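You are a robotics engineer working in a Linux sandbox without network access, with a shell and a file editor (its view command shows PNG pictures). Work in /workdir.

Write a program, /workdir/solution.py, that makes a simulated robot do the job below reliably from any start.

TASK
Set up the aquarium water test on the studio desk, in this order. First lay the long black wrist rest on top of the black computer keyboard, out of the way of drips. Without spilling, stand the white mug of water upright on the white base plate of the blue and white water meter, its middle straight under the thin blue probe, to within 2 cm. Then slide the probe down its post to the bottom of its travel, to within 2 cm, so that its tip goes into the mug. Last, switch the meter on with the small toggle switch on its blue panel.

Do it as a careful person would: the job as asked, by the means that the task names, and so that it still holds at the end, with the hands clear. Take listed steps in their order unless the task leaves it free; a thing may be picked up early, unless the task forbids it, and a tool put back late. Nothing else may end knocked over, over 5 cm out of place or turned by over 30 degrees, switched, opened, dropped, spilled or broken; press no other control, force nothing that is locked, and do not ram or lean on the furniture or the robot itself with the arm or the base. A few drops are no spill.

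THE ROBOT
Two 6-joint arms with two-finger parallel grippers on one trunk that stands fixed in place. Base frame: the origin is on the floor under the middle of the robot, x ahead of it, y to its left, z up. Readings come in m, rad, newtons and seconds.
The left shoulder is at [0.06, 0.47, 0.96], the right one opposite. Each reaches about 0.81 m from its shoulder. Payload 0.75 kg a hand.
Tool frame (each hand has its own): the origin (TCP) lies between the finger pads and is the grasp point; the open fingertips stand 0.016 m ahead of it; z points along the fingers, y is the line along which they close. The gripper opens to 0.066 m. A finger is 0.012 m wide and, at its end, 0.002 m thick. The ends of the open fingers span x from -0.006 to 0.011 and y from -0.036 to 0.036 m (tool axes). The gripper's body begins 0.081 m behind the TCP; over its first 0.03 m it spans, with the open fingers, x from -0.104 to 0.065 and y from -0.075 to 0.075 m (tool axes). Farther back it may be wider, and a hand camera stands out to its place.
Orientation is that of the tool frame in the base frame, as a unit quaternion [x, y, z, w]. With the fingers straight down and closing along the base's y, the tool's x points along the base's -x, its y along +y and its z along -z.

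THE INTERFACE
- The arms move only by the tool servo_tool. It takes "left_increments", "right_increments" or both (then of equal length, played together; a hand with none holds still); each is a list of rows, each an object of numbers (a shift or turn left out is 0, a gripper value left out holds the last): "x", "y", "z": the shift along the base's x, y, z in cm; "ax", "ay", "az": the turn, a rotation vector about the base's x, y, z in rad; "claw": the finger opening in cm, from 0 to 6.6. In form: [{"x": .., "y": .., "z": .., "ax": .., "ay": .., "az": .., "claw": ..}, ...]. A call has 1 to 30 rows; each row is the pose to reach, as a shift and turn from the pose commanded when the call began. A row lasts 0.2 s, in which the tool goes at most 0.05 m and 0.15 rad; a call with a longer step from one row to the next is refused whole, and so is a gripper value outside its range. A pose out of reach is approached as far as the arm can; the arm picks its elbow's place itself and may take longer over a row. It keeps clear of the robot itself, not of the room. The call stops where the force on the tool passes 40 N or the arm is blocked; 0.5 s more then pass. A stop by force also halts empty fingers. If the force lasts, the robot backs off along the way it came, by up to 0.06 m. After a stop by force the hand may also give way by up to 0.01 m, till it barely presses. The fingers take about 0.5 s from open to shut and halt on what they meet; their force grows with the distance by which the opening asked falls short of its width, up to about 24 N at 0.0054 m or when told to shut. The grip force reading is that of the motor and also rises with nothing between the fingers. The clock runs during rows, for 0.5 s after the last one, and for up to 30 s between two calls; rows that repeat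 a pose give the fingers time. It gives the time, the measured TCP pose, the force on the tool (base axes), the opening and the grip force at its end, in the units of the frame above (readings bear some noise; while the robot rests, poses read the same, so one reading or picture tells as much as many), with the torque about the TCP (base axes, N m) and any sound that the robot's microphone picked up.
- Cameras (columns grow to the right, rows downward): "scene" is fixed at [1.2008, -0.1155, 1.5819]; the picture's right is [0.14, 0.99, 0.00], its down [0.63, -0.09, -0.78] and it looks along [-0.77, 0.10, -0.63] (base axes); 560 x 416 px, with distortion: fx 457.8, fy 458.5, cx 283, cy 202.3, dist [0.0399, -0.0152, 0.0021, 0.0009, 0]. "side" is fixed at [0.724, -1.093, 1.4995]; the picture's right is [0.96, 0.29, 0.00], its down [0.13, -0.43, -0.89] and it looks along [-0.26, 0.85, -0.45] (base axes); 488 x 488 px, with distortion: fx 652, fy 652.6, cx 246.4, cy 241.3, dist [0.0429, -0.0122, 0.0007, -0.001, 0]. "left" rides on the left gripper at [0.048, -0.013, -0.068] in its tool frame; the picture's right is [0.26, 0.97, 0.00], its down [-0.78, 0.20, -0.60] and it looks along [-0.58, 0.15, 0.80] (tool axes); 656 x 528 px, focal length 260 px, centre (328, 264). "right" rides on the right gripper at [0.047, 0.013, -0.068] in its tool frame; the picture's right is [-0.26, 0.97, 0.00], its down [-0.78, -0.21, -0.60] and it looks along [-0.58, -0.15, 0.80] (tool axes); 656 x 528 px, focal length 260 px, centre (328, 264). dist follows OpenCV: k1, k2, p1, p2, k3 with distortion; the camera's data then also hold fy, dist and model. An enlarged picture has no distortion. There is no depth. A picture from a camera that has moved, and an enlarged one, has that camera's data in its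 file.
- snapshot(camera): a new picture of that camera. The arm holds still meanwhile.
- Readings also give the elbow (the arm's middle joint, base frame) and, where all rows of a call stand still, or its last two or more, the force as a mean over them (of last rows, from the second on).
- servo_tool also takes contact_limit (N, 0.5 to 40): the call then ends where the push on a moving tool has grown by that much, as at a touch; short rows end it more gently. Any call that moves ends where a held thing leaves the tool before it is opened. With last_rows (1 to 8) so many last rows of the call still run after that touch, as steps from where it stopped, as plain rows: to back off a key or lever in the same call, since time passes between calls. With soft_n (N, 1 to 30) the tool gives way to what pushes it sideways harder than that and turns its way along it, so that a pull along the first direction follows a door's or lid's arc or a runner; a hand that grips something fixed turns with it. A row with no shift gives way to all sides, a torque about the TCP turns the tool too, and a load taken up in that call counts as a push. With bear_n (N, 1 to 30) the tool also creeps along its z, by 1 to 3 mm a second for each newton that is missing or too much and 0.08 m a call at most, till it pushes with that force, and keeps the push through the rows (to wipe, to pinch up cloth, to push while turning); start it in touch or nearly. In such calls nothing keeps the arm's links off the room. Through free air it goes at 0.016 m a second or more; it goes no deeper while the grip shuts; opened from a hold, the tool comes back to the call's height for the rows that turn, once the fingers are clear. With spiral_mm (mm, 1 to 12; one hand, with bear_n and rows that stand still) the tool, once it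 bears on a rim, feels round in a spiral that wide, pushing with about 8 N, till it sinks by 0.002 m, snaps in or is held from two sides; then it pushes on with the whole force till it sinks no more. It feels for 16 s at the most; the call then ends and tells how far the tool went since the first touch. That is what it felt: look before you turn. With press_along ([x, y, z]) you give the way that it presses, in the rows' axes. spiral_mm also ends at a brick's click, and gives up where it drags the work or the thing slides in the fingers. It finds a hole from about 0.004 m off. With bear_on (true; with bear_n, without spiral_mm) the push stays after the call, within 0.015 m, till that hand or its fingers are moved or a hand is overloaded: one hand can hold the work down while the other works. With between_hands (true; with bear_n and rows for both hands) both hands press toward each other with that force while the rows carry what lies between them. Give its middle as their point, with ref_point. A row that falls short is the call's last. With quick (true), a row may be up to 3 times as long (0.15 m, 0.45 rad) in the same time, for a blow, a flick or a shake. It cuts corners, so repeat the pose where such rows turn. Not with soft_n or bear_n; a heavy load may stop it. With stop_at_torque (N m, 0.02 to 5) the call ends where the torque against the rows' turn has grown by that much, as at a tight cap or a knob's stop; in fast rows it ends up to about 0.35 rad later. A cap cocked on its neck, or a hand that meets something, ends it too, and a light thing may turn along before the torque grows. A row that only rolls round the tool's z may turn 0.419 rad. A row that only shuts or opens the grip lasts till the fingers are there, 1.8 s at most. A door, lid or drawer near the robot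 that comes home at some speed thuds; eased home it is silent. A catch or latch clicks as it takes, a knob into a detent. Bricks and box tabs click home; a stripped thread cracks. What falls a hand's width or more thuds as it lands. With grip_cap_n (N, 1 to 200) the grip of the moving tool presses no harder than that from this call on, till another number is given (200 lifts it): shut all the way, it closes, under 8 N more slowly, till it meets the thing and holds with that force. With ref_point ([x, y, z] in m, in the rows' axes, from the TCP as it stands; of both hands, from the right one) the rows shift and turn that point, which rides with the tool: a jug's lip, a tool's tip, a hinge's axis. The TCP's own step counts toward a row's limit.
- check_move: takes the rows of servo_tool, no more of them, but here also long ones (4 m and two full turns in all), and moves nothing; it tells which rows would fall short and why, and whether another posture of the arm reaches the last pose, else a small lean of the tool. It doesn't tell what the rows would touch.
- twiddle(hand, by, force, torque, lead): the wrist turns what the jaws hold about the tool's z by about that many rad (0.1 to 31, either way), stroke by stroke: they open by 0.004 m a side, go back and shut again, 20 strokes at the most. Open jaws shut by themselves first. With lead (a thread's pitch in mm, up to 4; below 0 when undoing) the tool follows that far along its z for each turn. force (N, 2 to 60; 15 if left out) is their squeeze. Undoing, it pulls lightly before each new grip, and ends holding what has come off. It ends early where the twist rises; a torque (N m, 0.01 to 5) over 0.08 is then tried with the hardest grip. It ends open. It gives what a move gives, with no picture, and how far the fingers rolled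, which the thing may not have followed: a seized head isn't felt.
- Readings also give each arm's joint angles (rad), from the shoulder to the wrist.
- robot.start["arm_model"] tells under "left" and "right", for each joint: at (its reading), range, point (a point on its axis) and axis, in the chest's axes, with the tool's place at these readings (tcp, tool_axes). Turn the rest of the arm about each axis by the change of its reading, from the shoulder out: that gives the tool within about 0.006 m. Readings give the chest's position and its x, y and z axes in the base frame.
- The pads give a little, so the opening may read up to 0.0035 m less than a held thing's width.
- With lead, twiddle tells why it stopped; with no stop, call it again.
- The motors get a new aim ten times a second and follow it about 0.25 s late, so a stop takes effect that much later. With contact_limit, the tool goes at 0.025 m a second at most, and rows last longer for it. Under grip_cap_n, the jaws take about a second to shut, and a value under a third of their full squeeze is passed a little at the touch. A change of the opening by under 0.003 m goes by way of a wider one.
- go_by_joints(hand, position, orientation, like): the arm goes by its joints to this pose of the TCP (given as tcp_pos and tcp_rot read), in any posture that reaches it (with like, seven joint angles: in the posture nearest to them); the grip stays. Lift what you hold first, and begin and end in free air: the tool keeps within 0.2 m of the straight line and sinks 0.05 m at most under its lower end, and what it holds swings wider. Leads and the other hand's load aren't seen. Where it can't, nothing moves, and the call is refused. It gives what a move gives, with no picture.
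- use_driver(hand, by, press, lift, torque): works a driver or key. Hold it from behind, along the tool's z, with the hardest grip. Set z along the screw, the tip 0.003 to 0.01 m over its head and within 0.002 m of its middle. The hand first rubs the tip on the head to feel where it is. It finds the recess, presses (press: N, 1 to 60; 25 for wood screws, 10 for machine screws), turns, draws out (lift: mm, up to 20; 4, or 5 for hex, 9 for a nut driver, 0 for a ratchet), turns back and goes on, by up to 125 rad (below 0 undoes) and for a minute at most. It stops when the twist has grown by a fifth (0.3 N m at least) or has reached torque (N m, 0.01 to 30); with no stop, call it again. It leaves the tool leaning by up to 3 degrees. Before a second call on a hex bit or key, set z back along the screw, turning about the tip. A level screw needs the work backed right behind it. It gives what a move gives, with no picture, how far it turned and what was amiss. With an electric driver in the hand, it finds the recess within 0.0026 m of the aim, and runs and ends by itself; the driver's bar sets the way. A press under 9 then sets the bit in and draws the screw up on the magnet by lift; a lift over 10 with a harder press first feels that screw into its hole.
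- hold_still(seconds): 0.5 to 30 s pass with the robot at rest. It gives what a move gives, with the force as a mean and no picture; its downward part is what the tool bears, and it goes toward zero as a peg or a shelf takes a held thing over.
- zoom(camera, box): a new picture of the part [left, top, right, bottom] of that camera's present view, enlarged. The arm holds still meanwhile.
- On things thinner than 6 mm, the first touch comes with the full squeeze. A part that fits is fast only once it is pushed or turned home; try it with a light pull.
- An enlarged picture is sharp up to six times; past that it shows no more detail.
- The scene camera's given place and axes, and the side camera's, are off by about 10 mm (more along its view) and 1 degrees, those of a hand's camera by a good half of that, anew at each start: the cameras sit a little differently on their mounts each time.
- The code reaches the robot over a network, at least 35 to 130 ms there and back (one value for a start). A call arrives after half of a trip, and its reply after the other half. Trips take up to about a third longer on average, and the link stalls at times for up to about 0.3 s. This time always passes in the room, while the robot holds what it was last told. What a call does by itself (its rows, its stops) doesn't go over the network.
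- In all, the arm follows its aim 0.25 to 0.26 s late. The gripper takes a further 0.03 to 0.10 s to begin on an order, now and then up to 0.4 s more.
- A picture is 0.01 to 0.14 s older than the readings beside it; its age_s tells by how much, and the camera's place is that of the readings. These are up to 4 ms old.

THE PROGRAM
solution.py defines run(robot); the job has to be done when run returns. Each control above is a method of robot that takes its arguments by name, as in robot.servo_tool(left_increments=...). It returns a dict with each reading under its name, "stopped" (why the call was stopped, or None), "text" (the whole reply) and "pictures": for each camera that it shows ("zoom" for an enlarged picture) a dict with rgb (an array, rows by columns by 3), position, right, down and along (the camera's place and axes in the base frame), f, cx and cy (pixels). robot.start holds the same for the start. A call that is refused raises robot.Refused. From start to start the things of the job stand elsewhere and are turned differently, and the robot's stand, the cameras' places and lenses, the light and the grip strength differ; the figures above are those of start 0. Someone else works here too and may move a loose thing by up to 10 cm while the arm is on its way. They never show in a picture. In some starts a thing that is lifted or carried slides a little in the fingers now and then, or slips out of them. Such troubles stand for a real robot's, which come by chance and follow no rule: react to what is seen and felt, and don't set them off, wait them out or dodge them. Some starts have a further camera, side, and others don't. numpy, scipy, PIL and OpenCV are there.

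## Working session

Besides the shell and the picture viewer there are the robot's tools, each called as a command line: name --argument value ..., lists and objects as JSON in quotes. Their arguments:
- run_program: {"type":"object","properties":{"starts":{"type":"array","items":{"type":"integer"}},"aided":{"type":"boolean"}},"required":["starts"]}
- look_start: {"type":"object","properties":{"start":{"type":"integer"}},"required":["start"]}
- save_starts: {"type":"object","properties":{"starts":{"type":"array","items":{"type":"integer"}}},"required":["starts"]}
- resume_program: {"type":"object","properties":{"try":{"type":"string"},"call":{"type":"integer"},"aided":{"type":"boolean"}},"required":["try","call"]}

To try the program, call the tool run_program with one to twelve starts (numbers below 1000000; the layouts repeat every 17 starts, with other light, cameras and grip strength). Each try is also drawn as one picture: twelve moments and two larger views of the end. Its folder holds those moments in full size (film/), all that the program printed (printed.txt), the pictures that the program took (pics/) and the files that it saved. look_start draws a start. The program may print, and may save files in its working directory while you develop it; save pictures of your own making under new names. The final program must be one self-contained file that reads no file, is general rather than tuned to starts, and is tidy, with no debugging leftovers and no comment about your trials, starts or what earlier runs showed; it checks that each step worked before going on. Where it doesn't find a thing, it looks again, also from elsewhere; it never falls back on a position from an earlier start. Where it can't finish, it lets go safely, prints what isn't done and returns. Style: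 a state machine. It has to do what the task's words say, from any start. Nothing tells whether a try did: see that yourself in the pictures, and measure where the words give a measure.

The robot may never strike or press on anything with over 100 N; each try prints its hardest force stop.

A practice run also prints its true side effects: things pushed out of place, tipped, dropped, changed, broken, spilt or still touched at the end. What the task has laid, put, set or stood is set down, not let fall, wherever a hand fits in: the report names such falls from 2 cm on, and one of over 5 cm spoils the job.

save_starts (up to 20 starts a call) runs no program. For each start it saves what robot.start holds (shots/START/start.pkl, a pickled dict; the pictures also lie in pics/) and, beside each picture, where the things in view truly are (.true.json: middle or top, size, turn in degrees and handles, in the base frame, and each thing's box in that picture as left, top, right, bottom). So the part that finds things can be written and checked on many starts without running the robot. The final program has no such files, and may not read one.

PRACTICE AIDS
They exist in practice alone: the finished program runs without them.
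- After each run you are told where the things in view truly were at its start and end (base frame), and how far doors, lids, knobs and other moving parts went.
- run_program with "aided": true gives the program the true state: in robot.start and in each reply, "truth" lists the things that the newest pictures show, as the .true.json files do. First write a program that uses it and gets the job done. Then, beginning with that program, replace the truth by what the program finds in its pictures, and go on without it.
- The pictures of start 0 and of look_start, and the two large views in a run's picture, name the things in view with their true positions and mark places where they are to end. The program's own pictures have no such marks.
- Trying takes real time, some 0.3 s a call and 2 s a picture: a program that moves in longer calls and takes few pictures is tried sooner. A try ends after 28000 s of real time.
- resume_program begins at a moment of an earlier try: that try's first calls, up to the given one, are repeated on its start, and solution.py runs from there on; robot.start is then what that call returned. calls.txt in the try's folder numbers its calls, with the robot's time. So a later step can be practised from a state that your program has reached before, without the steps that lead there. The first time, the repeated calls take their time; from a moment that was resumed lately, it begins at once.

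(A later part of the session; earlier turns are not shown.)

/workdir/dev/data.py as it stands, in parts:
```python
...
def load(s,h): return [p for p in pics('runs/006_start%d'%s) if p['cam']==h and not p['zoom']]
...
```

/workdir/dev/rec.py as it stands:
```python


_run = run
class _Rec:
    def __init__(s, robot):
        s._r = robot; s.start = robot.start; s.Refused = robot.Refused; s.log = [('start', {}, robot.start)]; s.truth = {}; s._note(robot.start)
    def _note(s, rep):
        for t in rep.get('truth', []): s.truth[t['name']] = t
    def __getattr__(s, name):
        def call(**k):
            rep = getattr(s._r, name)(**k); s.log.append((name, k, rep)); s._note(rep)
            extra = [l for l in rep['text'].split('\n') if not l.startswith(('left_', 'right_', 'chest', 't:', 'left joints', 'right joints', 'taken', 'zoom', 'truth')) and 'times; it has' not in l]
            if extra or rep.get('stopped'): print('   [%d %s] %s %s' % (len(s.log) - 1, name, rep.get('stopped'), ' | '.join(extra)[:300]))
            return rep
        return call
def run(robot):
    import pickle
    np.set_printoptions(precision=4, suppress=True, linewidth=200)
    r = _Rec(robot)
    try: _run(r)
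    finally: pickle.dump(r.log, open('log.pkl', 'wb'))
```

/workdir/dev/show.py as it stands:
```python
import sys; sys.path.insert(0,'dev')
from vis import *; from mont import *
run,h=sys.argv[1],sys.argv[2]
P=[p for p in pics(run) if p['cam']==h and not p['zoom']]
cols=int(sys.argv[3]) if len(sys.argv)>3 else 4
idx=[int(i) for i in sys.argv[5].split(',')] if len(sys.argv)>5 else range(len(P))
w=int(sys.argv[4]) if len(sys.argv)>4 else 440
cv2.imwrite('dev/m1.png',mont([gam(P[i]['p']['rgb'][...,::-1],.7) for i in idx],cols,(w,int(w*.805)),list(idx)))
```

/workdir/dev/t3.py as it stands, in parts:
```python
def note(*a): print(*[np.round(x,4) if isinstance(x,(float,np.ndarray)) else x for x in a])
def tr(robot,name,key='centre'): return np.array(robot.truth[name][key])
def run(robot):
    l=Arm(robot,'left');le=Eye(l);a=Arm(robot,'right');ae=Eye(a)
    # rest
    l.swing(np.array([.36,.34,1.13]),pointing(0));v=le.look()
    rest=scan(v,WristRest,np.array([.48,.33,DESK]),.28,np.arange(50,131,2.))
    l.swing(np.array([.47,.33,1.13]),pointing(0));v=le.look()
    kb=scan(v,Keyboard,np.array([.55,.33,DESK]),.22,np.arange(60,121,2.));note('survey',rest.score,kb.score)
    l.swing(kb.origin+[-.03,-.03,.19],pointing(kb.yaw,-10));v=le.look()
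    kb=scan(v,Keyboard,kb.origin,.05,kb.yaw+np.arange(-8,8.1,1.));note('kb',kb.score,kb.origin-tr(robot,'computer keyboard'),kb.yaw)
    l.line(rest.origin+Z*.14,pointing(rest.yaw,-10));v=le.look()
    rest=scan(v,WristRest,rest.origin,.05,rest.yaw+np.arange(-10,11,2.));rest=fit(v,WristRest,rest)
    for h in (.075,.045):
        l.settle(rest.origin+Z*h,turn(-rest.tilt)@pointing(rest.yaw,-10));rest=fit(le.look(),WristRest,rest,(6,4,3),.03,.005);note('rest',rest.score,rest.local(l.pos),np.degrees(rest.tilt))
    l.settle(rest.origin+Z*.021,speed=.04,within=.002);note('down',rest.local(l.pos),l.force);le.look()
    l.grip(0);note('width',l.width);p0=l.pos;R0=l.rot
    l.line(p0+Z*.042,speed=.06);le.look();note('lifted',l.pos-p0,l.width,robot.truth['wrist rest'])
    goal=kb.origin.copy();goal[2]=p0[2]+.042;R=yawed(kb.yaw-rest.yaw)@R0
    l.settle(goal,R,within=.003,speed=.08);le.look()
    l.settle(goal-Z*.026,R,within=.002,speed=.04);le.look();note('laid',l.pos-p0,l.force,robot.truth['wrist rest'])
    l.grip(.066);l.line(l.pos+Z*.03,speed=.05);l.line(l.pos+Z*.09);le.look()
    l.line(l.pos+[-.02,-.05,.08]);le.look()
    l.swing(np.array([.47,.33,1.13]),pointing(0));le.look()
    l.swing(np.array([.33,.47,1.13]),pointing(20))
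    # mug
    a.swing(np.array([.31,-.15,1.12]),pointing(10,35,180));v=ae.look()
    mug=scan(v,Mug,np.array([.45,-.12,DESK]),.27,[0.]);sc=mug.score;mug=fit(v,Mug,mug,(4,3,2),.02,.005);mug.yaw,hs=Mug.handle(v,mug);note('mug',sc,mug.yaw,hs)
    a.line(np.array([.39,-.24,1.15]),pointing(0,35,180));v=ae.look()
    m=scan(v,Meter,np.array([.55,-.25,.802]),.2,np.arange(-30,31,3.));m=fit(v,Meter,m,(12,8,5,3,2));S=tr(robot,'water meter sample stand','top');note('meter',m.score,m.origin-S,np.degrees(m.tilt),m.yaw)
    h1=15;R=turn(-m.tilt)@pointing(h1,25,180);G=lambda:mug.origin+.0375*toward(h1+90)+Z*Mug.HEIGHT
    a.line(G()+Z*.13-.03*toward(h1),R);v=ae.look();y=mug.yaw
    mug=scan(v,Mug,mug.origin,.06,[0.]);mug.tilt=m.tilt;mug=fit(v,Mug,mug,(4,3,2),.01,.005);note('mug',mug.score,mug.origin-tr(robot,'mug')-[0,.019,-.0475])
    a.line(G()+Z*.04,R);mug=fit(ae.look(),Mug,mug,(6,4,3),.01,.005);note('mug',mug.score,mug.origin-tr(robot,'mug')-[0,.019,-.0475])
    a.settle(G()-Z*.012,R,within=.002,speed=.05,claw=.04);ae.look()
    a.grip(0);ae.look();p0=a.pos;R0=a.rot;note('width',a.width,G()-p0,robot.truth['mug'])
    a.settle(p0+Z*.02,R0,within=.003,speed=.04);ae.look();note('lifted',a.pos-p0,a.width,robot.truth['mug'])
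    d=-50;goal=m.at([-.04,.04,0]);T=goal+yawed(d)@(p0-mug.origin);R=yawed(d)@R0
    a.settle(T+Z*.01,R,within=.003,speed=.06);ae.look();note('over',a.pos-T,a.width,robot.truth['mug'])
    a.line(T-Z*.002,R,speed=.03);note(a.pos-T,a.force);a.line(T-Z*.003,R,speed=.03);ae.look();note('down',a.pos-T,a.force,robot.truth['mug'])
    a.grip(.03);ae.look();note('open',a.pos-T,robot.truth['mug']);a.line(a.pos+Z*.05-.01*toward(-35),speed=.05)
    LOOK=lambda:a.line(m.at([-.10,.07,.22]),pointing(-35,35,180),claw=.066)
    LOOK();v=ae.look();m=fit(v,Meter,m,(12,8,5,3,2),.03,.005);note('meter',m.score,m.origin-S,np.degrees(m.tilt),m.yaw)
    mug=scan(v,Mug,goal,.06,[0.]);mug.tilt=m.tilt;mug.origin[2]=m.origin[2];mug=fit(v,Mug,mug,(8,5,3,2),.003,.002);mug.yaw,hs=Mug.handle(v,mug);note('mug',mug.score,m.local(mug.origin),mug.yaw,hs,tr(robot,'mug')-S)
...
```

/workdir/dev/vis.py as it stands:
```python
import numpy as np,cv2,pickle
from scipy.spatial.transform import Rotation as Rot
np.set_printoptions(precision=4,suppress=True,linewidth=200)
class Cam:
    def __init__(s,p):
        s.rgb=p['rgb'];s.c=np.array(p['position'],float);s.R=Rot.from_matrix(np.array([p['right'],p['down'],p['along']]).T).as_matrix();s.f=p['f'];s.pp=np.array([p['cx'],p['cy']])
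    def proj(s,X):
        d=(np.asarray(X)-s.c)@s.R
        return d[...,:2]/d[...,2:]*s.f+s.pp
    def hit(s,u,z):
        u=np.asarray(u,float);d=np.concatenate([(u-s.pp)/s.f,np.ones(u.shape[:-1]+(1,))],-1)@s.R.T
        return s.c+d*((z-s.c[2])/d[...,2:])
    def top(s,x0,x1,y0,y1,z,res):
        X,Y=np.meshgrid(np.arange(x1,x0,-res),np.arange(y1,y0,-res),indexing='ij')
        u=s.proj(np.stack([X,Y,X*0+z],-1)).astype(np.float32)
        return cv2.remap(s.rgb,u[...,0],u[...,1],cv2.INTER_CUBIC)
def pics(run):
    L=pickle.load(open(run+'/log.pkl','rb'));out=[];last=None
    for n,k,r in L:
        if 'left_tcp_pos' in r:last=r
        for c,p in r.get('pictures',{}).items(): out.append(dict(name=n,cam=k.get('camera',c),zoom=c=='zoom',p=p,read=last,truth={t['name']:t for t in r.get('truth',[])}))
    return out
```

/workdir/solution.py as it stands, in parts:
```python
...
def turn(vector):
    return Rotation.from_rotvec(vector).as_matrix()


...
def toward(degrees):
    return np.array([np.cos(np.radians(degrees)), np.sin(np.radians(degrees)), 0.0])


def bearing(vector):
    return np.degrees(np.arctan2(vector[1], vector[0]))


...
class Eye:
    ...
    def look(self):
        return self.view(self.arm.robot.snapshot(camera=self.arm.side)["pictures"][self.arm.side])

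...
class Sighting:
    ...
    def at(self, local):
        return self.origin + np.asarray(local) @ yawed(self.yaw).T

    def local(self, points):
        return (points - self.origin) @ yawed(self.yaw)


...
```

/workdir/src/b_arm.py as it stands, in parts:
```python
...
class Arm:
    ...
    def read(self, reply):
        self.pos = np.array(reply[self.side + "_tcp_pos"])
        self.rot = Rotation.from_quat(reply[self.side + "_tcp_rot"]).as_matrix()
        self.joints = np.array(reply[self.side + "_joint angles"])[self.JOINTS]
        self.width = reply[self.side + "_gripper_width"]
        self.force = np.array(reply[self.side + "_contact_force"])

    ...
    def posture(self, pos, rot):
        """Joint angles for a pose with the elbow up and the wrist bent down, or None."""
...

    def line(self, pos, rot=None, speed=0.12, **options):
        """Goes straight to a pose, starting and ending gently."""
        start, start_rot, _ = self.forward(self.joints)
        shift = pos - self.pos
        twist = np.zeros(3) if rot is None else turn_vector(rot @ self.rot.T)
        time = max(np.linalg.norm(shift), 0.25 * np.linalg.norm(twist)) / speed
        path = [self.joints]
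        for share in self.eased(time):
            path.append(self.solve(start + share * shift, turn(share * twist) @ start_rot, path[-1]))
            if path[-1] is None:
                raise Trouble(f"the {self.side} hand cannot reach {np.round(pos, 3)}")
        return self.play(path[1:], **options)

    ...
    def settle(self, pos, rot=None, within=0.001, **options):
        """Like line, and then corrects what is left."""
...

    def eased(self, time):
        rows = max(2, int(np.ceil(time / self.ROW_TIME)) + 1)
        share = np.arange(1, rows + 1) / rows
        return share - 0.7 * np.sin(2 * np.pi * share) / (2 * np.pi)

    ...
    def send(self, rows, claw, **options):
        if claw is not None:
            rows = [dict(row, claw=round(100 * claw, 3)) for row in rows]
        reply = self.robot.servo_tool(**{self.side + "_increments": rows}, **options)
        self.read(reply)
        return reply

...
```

```bash
cd /workdir; python3 dev/show.py runs/007_start8 left 4 440 3,6,7,8,9,10,11,1; python3 - <<'E'
import pickle,numpy as np
L=pickle.load(open('/workdir/runs/007_start8/log.pkl','rb'))
for i,(n,k,r) in enumerate(L):
    if n=='servo_tool' and i>14: print(i,np.round(r['left_tcp_pos'],4),r['left_contact_force'],np.round(r['left_joint angles'],2)[[1,3,5]],{a:round(b,2) for a,b in k['left_increments'][-1].items() if a in 'xyz'})
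E
```

```text
16 [0.5159 0.3299 0.8182] [-4.3, 0.0, 15.3] [0.6  1.53 1.  ] {'x': -0.53, 'y': 0.38, 'z': -2.9}
17 [0.5192 0.3303 0.8147] [-20.3, 3.5, 15.0] [0.62 1.52 1.01] {'x': 0.59, 'y': 0.06, 'z': -0.35}
18 [0.5153 0.3311 0.8071] [7.4, -0.7, 16.7] [0.62 1.53 1.  ] {'x': -1.03, 'y': 0.1, 'z': -0.85}
20 [0.5158 0.3314 0.8072] [4.1, -2.0, 14.6] [0.62 1.53 1.  ] {'x': 0.0}
21 [0.5098 0.3342 0.8363] [-1.5, -1.1, -10.9] [0.58 1.5  1.1 ] {'x': 0.89, 'y': -0.11, 'z': 6.36}
23 [0.6169 0.3231 0.8456] [7.2, -2.8, 2.1] [0.95 0.78 1.42] {'x': 10.08, 'y': -0.93, 'z': -0.56}
24 [0.6137 0.3241 0.846 ] [14.0, -3.1, -6.2] [0.95 0.78 1.44] {'x': -0.17, 'y': 0.04, 'z': 1.89}
25 [0.6153 0.3229 0.8465] [-3.7, 0.5, -7.8] [0.95 0.77 1.43] {'x': 0.36, 'y': -0.21, 'z': 0.34}
27 [0.6154 0.3239 0.8294] [4.5, -2.8, 3.9] [0.94 0.83 1.36] {'x': -0.43, 'y': 0.26, 'z': -4.41}
28 [0.6165 0.324  0.8264] [-28.7, 5.7, 0.3] [0.96 0.81 1.37] {'x': 0.27, 'y': -0.1, 'z': -0.1}
29 [0.6164 0.3238 0.8245] [-23.9, 5.1, 1.8] [0.97 0.81 1.37] {'x': -0.16, 'y': -0.28, 'z': -0.32}
31 [0.6167 0.3237 0.8242] [-0.6, 0.9, 2.5] [0.97 0.81 1.37] {'x': 0.0}
32 [0.6173 0.3224 0.8481] [4.8, -0.5, -7.1] [0.96 0.74 1.45] {'x': 0.4, 'y': -0.08, 'z': 5.07}
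33 [0.6195 0.3205 0.9367] [12.3, -2.5, 3.0] [1.02 0.32 1.8 ] {'x': -0.34, 'y': -0.04, 'z': 6.94}
```

View /workdir/dev/m1.png

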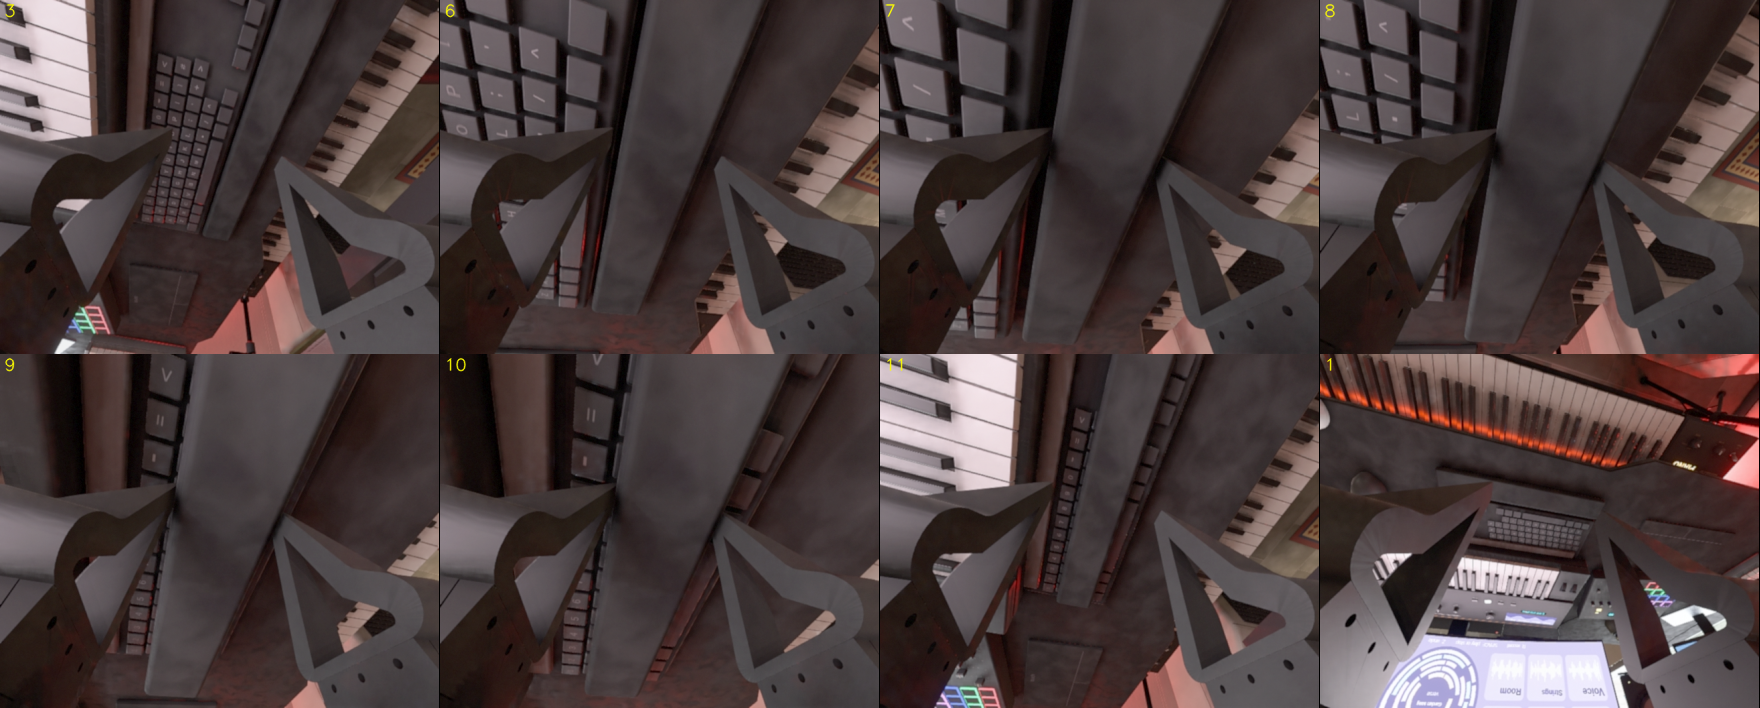

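```bash
cd /workdir; python3 - <<'E'
s=open('src/b_arm.py').read()
s=s.replace('''    def line(self''','''    def comfortable(self, pos, rot):
        """The tool's axes, leaned outward no more than is needed to keep the elbow bent at this place."""
        across = toward(bearing(pos - self.points[0]) - 90)
        for lean in range(0, 41, 2):
            leaned = turn(across * np.radians(lean)) @ rot
            joints = self.posture(pos, leaned)
            if joints is not None and joints[2] > 0.6:
                return leaned
        return rot

    def line(self''')
s=s.replace('''    def eased(self''','''    def press(self, shift, speed=0.03, **options):
        """Shifts the aim as it stands, for moves in touch with something."""
        return self.send([dict(zip("xyz", (100 * share * shift).tolist()))
                          for share in self.eased(np.linalg.norm(shift) / speed)], None, **options)

    def eased(self''')
open('src/b_arm.py','w').write(s)
s=open('dev/t3.py').read()
s=s.replace('''    l.settle(rest.origin+Z*.021,speed=.04,within=.002);note('down',rest.local(l.pos),l.force);le.look()
''','''    l.line(rest.at([0,.0015,.029]),speed=.04);note('down',rest.local(l.pos),l.force)
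    l.line(rest.at([0,.008,.021]),speed=.03);note('down',rest.local(l.pos),l.force);le.look()
''')
s=s.replace('''l.line(l.pos+Z*.09);le.look()
    l.line(l.pos+[-.02,-.05,.08]);le.look()
''','''p=l.pos+Z*.08;l.line(p,l.comfortable(p,l.rot));le.look()
    p=l.pos+[-.02,-.05,.08];l.line(p,l.comfortable(p,l.rot));le.look()
''')
s=s.replace("l.settle(goal-Z*.026,R,within=.002,speed=.04)","l.line(goal-Z*.028,R,speed=.04)")
s=s.replace(",robot.truth['wrist rest'])",",tt(robot,'wrist rest'))").replace(",robot.truth['mug'])",",tt(robot,'mug'))")
s=s.replace("def run(robot)","def tt(robot,name): return [v for k,v in robot.truth[name].items() if k in('centre','yaw','tilt','foot_top_z')]\ndef run(robot)")
open('dev/t3.py','w').write(s)
E
cat src/*.py dev/t3.py dev/rec.py > solution.py
```

```text
(no output)
```

run_program --starts '[8]' --aided true

```text
start 8: the program ran to its end; ended at 150 s after 116 calls; force stops 0; side effects: none; picture: runs/008_start8/film.png
truly, at the start (base frame, m): wrist rest middle [0.515, 0.33, 0.798], turned -89.0 degrees; computer keyboard middle [0.625, 0.322, 0.801], turned -89.0 degrees; mug middle [0.427, -0.126, 0.837], turned -90.0 degrees; water meter sample stand top [0.57, -0.246, 0.802], turned -90.0 degrees; water meter probe middle [0.598, -0.246, 1.03], slid to 0.0011 (shut 0.0, open 0.103); water meter power switch middle [0.55, -0.336, 0.854], turned to -0.0 degrees (shut 0.0, open 50.0); stage piano a sharp one key middle [0.377, 0.462, 0.736], turned to -0.0 degrees (shut 0.0, open 3.0); stage piano g sharp one key middle [0.377, 0.488, 0.736], turned to -0.0 degrees (shut 0.0, open 3.0); stage piano a one key middle [0.339, 0.476, 0.728], turned to -0.0 degrees (shut 0.0, open 3.0); stage piano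 f sharp one key middle [0.377, 0.515, 0.736], turned to -0.0 degrees (shut 0.0, open 3.0); stage piano b one key middle [0.34, 0.451, 0.728], turned to -0.0 degrees (shut 0.0, open 3.0); stage piano c sharp two key middle [0.377, 0.42, 0.736], turned to -0.0 degrees (shut 0.0, open 3.0); stage piano g one key middle [0.339, 0.501, 0.728], turned to -0.0 degrees (shut 0.0, open 3.0); stage piano c two key middle [0.341, 0.432, 0.728], turned to -0.0 degrees (shut 0.0, open 3.0); stage piano f one key middle [0.34, 0.526, 0.728], turned to -0.0 degrees (shut 0.0, open 3.0); stage piano d sharp two key middle [0.377, 0.392, 0.736], turned to -0.0 degrees (shut 0.0, open 3.0)
truly, at the end (base frame, m): wrist rest middle [0.614, 0.322, 0.815], turned -89.0 degrees; computer keyboard middle [0.625, 0.322, 0.801], turned -89.0 degrees; mug middle [0.599, -0.253, 0.849], turned -144.0 degrees; water meter sample stand top [0.605, -0.238, 0.802], turned -89.0 degrees; water meter probe middle [0.633, -0.238, 0.928], slid to 0.103 (shut 0.0, open 0.103); water meter power switch middle [0.585, -0.328, 0.854], turned to -0.0 degrees (shut 0.0, open 50.0); water meter read button middle [0.591, -0.375, 0.845], slid to -0.0 (shut 0.0, open 0.002); water meter middle [0.621, -0.293, 0.931], turned -89.0 degrees; stage piano g sharp six key middle [0.377, -0.338, 0.736], turned to -0.0 degrees (shut 0.0, open 3.0); stage piano a sharp six key middle [0.377, -0.364, 0.736], turned to -0.0 degrees (shut 0.0, open 3.0); stage piano f sharp six key middle [0.377, -0.311, 0.736], turned to -0.0 degrees (shut 0.0, open 3.0); stage piano c sharp seven key middle [0.377, -0.406, 0.736], turned to -0.0 degrees (shut 0.0, open 3.0); stage piano d sharp six key middle [0.377, -0.269, 0.736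], turned to -0.0 degrees (shut 0.0, open 3.0); stage piano d sharp seven key middle [0.377, -0.434, 0.736], turned to -0.0 degrees (shut 0.0, open 3.0); stage piano c sharp six key middle [0.377, -0.241, 0.736], turned to -0.0 degrees (shut 0.0, open 3.0); stage piano a six key middle [0.339, -0.35, 0.728], turned to -0.0 degrees (shut 0.0, open 3.0)
truly, parts that move: water meter probe slides from 0 (shut) to 103 (open) mm: 1.1 at the start, 1.1 to 103 on the way, 103 at the end; water meter power switch turns from 0 (shut) to 50 (open) degrees: -0 at the start, -0 to 13 on the way, -0 at the end; stage piano a sharp one key turns from 0 (shut) to 3 (open) degrees: -0 at the start, -0 to -0 on the way, -0 at the end; stage piano g sharp one key turns from 0 (shut) to 3 (open) degrees: -0 at the start, -0 to -0 on the way, -0 at the end; stage piano a one key turns from 0 (shut) to 3 (open) degrees: -0 at the start, -0 to -0 on the way, -0 at the end; stage piano f sharp one key turns from 0 (shut) to 3 (open) degrees: -0 at the start, -0 to -0 on the way, -0 at the end; stage piano b one key turns from 0 (shut) to 3 (open) degrees: -0 at the start, -0 to -0 on the way, -0 at the end; stage piano c sharp two key turns from 0 (shut) to 3 (open) degrees: -0 at the start, -0 to -0 on the way, -0 at the end
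survey 0.36051008 0.26759946
kb 0.2426261 [-0.0095  0.0015 -0.011 ] 93.0
rest 1.0 [-0.0027 -0.0033  0.0763] [ 0.5182 -2.6281  0.    ]
rest 1.0 [-0.0029 -0.0002  0.0462] [ 0.7571 -3.0992  0.    ]
down [0.0003 0.0029 0.0288] [ 3.3 -1.7  6. ]
down [0.0006 0.0051 0.0223] [ 6.3 -0.1  5.7]
width 0.0597
lifted [-0.0022 -0.0006  0.0367] 0.0597 [[0.508, 0.329, 0.835], -90.0, 1, [0.825, 0.845]]
   [24 servo_tool] None heard: click, click
laid [ 0.1042 -0.0081  0.0159] [-13.3   1.    5.7] [[0.614, 0.322, 0.814], -89.0, 1, [0.804, 0.824]]
   [26 servo_tool] None heard: click
mug 0.45448685 -78.0 0.36686444
meter 0.901 [0.0071 0.007  0.0057] [4.7998 0.7021 0.    ] 3.7995
mug 0.2054 [ 0.0092 -0.0031  0.0048]
mug 0.6875 [0.0076 0.0013 0.004 ]
width 0.0069 [0.0005 0.0019 0.012 ] [[0.43, -0.125, 0.838], -88.0, 0, [0.79, 0.886]]
lifted [0.0007 0.0009 0.0199] 0.0069 [[0.431, -0.123, 0.856], -87.0, 2, [0.806, 0.906]]
over [ 0.0003 -0.0003  0.0097] 0.007 [[0.518, -0.214, 0.859], -136.0, 1, [0.81, 0.907]]
[ 0.0007 -0.0002  0.0001] [6.8 7.  3.7]
down [ 0.0008  0.0003 -0.0001] [-2.3 -1.9  2.9] [[0.518, -0.213, 0.85], -136.0, 0, [0.802, 0.897]]
open [ 0.0008 -0.0001 -0.0003] [[0.518, -0.213, 0.849], -136.0, 0, [0.802, 0.897]]
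meter 0.7014 [0.0086 0.0057 0.0077] [ 4.4121 -0.5193  0.    ] 3.9639
mug 0.9167 [-0.0387  0.046  -0.0005] 135.0 0.19451696 [-0.052  0.033  0.047]
pushed [ 0.001   0.0002 -0.0009] [12.8 14.7 -6.5] [[0.564, -0.261, 0.849], -145.0, 0, [0.802, 0.897]]
meter 0.7676 [0.0088 0.0061 0.0073] [ 4.4577 -0.4801  0.    ] 4.2263
mug 0.7583 [ 0.0088 -0.0036 -0.0001] 12.0 0.6729689 [-0.006 -0.015  0.047]
knob 0.0165 [-0.0078 -0.0022  0.2628]
[ 0.      0.0003 -0.0354] [23.  14.9  6.1] 0.0165
0.0368
[-0.0014  0.     -0.0686] [8.2 4.8 8.3] 0.0165
0.0702
[-0.0008  0.0007 -0.1018] [ 5.5  5.  12. ] 0.0165
0.103
[-0.0002  0.0008 -0.102 ] [ 6.7  9.6 16.4] 0.0165
0.103
[-0.0002  0.0007 -0.1023] [ 9.4 10.2 16.1] 0.0165
0.103
meter 0.328 [0.0124 0.011  0.0006] [4.9679 0.7187 0.    ] 5.7269
[-0.0176 -0.087   0.0597] [-24.2  -6.8  15.8] -0.0
[-0.0119 -0.0873  0.0594] [-25.   -5.4  18.3] -0.0
[-0.0057 -0.0883  0.0595] [-25.8  -4.9  20.1] -0.0
```

```bash
cd /workdir; ls; ls src dev runs; wc -l src/*.py; cat src/a_head.py src/b_arm.py
```

```text
dev
pics
runs
shots
solution.py
src
start0
dev:
M.npy
an1.py
an10.py
an11.py
an12.py
an13.py
an14.py
an15.py
an16.py
an17.py
an18.py
an19.py
an2.py
an20.py
an21.py
an22.py
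an23.py
an24.py
an25.py
an3.py
an4.py
an5.py
an6.py
an7.py
an8.py
an9.py
base.py
data.py
kin.py
m1.png
m2.png
meterviews.pkl
mont.py
mounts.pkl
plot.py
rec.py
show.py
sim.py
summ.py
t1.py
t2.py
t3.py
vis.py

runs:
002_start0
003_start4
004_start4
005_start1
006_start0
006_start12
006_start13
006_start14
006_start16
006_start2
006_start3
006_start5
006_start6
006_start7
006_start8
006_start9
007_start8
008_start8

src:
a_head.py
b_arm.py
c_view.py
d_things.py
   47 src/a_head.py
  157 src/b_arm.py
  257 src/c_view.py
  124 src/d_things.py
  585 total
"""Sets up the aquarium water test: wrist rest, mug, probe, switch."""
import cv2
import numpy as np
from scipy.optimize import least_squares
from scipy.spatial.transform import Rotation

X, Y, Z = np.eye(3)


def turn(vector):
    return Rotation.from_rotvec(vector).as_matrix()


def turn_vector(matrix):
    return Rotation.from_matrix(matrix).as_rotvec()


def yawed(degrees):
    return turn(Z * np.radians(degrees))


def toward(degrees):
    return np.array([np.cos(np.radians(degrees)), np.sin(np.radians(degrees)), 0.0])


def bearing(vector):
    return np.degrees(np.arctan2(vector[1], vector[0]))


def apart(first, second):
    """The level distance between two points."""
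    return np.hypot(*(first - second)[:2])


def wrapped(degrees, period=360.0):
    return (degrees + period / 2) % period - period / 2


def pointing(heading, lean=0.0, roll=0.0):
    """Tool axes for fingers that point down and lean outward toward a heading (degrees)."""
    down = np.diag([-1.0, 1.0, -1.0])
    return yawed(heading) @ turn(-Y * np.radians(lean)) @ down @ yawed(roll)


class Trouble(Exception):
    """A step did not go as planned."""


# ---------------------------------------------------------------- arms

class Arm:
    """Moves one arm by its readings and makes up for the dead band of its joints."""

    JOINTS = [0, 1, 3, 4, 5, 6]
    DEAD_BAND = np.array([0.003, 0.018, 0.009, 0.003, 0.005, 0.003])
    ROW_TIME = 0.2

    def __init__(self, robot, side):
        self.robot, self.side = robot, side
        model = robot.start["arm_model"][side]
        chest = np.array(robot.start["chest position"])
        chest_axes = np.array(robot.start["chest axes"]).T
        self.home = np.array(model["at"])[self.JOINTS]
        self.range = np.array(model["range"])[self.JOINTS]
        self.points = np.array(model["point"])[self.JOINTS] @ chest_axes.T + chest
        self.axes = np.array(model["axis"])[self.JOINTS] @ chest_axes.T
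        self.home_pos = chest_axes @ model["tcp"] + chest
        self.home_rot = turn(turn_vector(chest_axes @ np.array(model["tool_axes"]).T))
        self.slack = np.zeros(6)
        self.read(robot.start)

    def read(self, reply):
        self.pos = np.array(reply[self.side + "_tcp_pos"])
        self.rot = Rotation.from_quat(reply[self.side + "_tcp_rot"]).as_matrix()
        self.joints = np.array(reply[self.side + "_joint angles"])[self.JOINTS]
        self.width = reply[self.side + "_gripper_width"]
        self.force = np.array(reply[self.side + "_contact_force"])

    def forward(self, joints):
        """The tool's position, axes and Jacobian at these joint angles."""
        rot, shift, points, axes = np.eye(3), np.zeros(3), [], []
        for point, axis, step in zip(self.points, self.axes, turn(self.axes * (joints - self.home)[:, None])):
            points.append(rot @ point + shift)
            axes.append(rot @ axis)
            shift = shift + rot @ (point - step @ point)
            rot = rot @ step
        pos = rot @ self.home_pos + shift
        return pos, rot @ self.home_rot, np.vstack([np.cross(axes, pos - np.array(points)).T, np.transpose(axes)])

    def solve(self, pos, rot, seed):
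        """Joint angles near the seed for a pose, or None if it is out of reach."""
        joints = np.array(seed, float)
        for _ in range(60):
            at, axes, jacobian = self.forward(joints)
            miss = np.r_[pos - at, turn_vector(rot @ axes.T)]
            if np.abs(miss).max() < 2e-5:
                inside = (joints > self.range[:, 0] + 0.03) & (joints < self.range[:, 1] - 0.03)
                return joints if inside.all() and joints[2] > 0.3 else None
            step = np.linalg.solve(jacobian.T @ jacobian + 1e-6 * np.eye(6), jacobian.T @ miss)
            joints += step / max(1.0, np.abs(step).max() / 0.3)
        return None

    def posture(self, pos, rot):
        """Joint angles for a pose with the elbow up and the wrist bent down, or None."""
        hand = self.solve(pos, rot, self.home)
        if hand is not None and hand[4] > 0:
            return hand
        for roll in (-2.0, 2.0, -1.0, 1.0):
            hand = self.solve(pos, rot, np.r_[self.home[0], 0.4, 1.5, 0.0, 1.2, roll])
            if hand is not None and hand[4] > 0:
                return hand
        return None

    def comfortable(self, pos, rot):
        """The tool's axes, leaned outward no more than is needed to keep the elbow bent at this place."""
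        across = toward(bearing(pos - self.points[0]) - 90)
        for lean in range(0, 41, 2):
            leaned = turn(across * np.radians(lean)) @ rot
            joints = self.posture(pos, leaned)
            if joints is not None and joints[2] > 0.6:
                return leaned
        return rot

    def line(self, pos, rot=None, speed=0.12, **options):
        """Goes straight to a pose, starting and ending gently."""
        start, start_rot, _ = self.forward(self.joints)
        shift = pos - self.pos
        twist = np.zeros(3) if rot is None else turn_vector(rot @ self.rot.T)
        time = max(np.linalg.norm(shift), 0.25 * np.linalg.norm(twist)) / speed
        path = [self.joints]
        for share in self.eased(time):
            path.append(self.solve(start + share * shift, turn(share * twist) @ start_rot, path[-1]))
            if path[-1] is None:
                raise Trouble(f"the {self.side} hand cannot reach {np.round(pos, 3)}")
        return self.play(path[1:], **options)

    def swing(self, pos, rot, **options):
        """Goes to a pose joint by joint, for large turns of the wrist in free air."""
        goal = self.posture(pos, rot)
        if goal is None:
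            raise Trouble(f"the {self.side} hand cannot reach {np.round(pos, 3)}")
        way = goal - self.joints
        time = max(np.abs(way).max() / 0.5, np.linalg.norm(pos - self.pos) / 0.15)
        return self.play([self.joints + share * way for share in self.eased(time)], **options)

    def settle(self, pos, rot=None, within=0.001, **options):
        """Like line, and then corrects what is left."""
        rot = self.rot if rot is None else rot
        for _ in range(3):
            reply = self.line(pos, rot, **options)
            if reply["stopped"] or np.linalg.norm(pos - self.pos) < within:
                break
        return reply

    def press(self, shift, speed=0.03, **options):
        """Shifts the aim as it stands, for moves in touch with something."""
        return self.send([dict(zip("xyz", (100 * share * shift).tolist()))
                          for share in self.eased(np.linalg.norm(shift) / speed)], None, **options)

    def eased(self, time):
        rows = max(2, int(np.ceil(time / self.ROW_TIME)) + 1)
        share = np.arange(1, rows + 1) / rows
        return share - 0.7 * np.sin(2 * np.pi * share) / (2 * np.pi)

    def play(self, path, claw=None, **options):
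        """Follows a path of joint angles, each joint aimed ahead by its dead band."""
        start, held, slack = self.joints, self.joints, self.slack
        aims = [start + slack]
        for joints in path:
            moves = np.abs(joints - held) > 0.0012
            slack = np.where(moves, np.sign(joints - held) * self.DEAD_BAND, slack)
            held = np.where(moves, joints, held)
            aims.append(joints + slack)
        poses = [self.forward(aims[0])[:2]]
        for before, aim in zip(aims, aims[1:]):
            pos, rot, _ = self.forward(aim)
            parts = int(max(np.linalg.norm(pos - poses[-1][0]) / 0.045,
                            np.linalg.norm(turn_vector(rot @ poses[-1][1].T)) / 0.135)) + 1
            poses += [self.forward(before + (aim - before) * (k + 1) / parts)[:2] for k in range(parts)]
        poses.append(poses[-1])
        for first in range(0, len(poses) - 1, 30):
            pos, rot = poses[first]
            rows = [dict(zip(("x", "y", "z", "ax", "ay", "az"),
                             np.r_[100 * (p - pos), turn_vector(r @ rot.T)].tolist()))
                    for p, r in poses[first + 1:first + 31]]
            reply = self.send(rows, claw, **options)
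            if reply["stopped"]:
                self.slack = np.zeros(6)
                return reply
        followed = (self.joints - start) * np.sign(slack) > 0.002
        self.slack = np.where(followed, slack, np.clip(aims[-1] - self.joints, -self.DEAD_BAND, self.DEAD_BAND))
        return reply

    def send(self, rows, claw, **options):
        if claw is not None:
            rows = [dict(row, claw=round(100 * claw, 3)) for row in rows]
        reply = self.robot.servo_tool(**{self.side + "_increments": rows}, **options)
        self.read(reply)
        return reply

    def grip(self, width, **options):
        """Sets the opening of the fingers and waits for them."""
        return self.send([{"x": 0.0}] * 4, width, **options)
```

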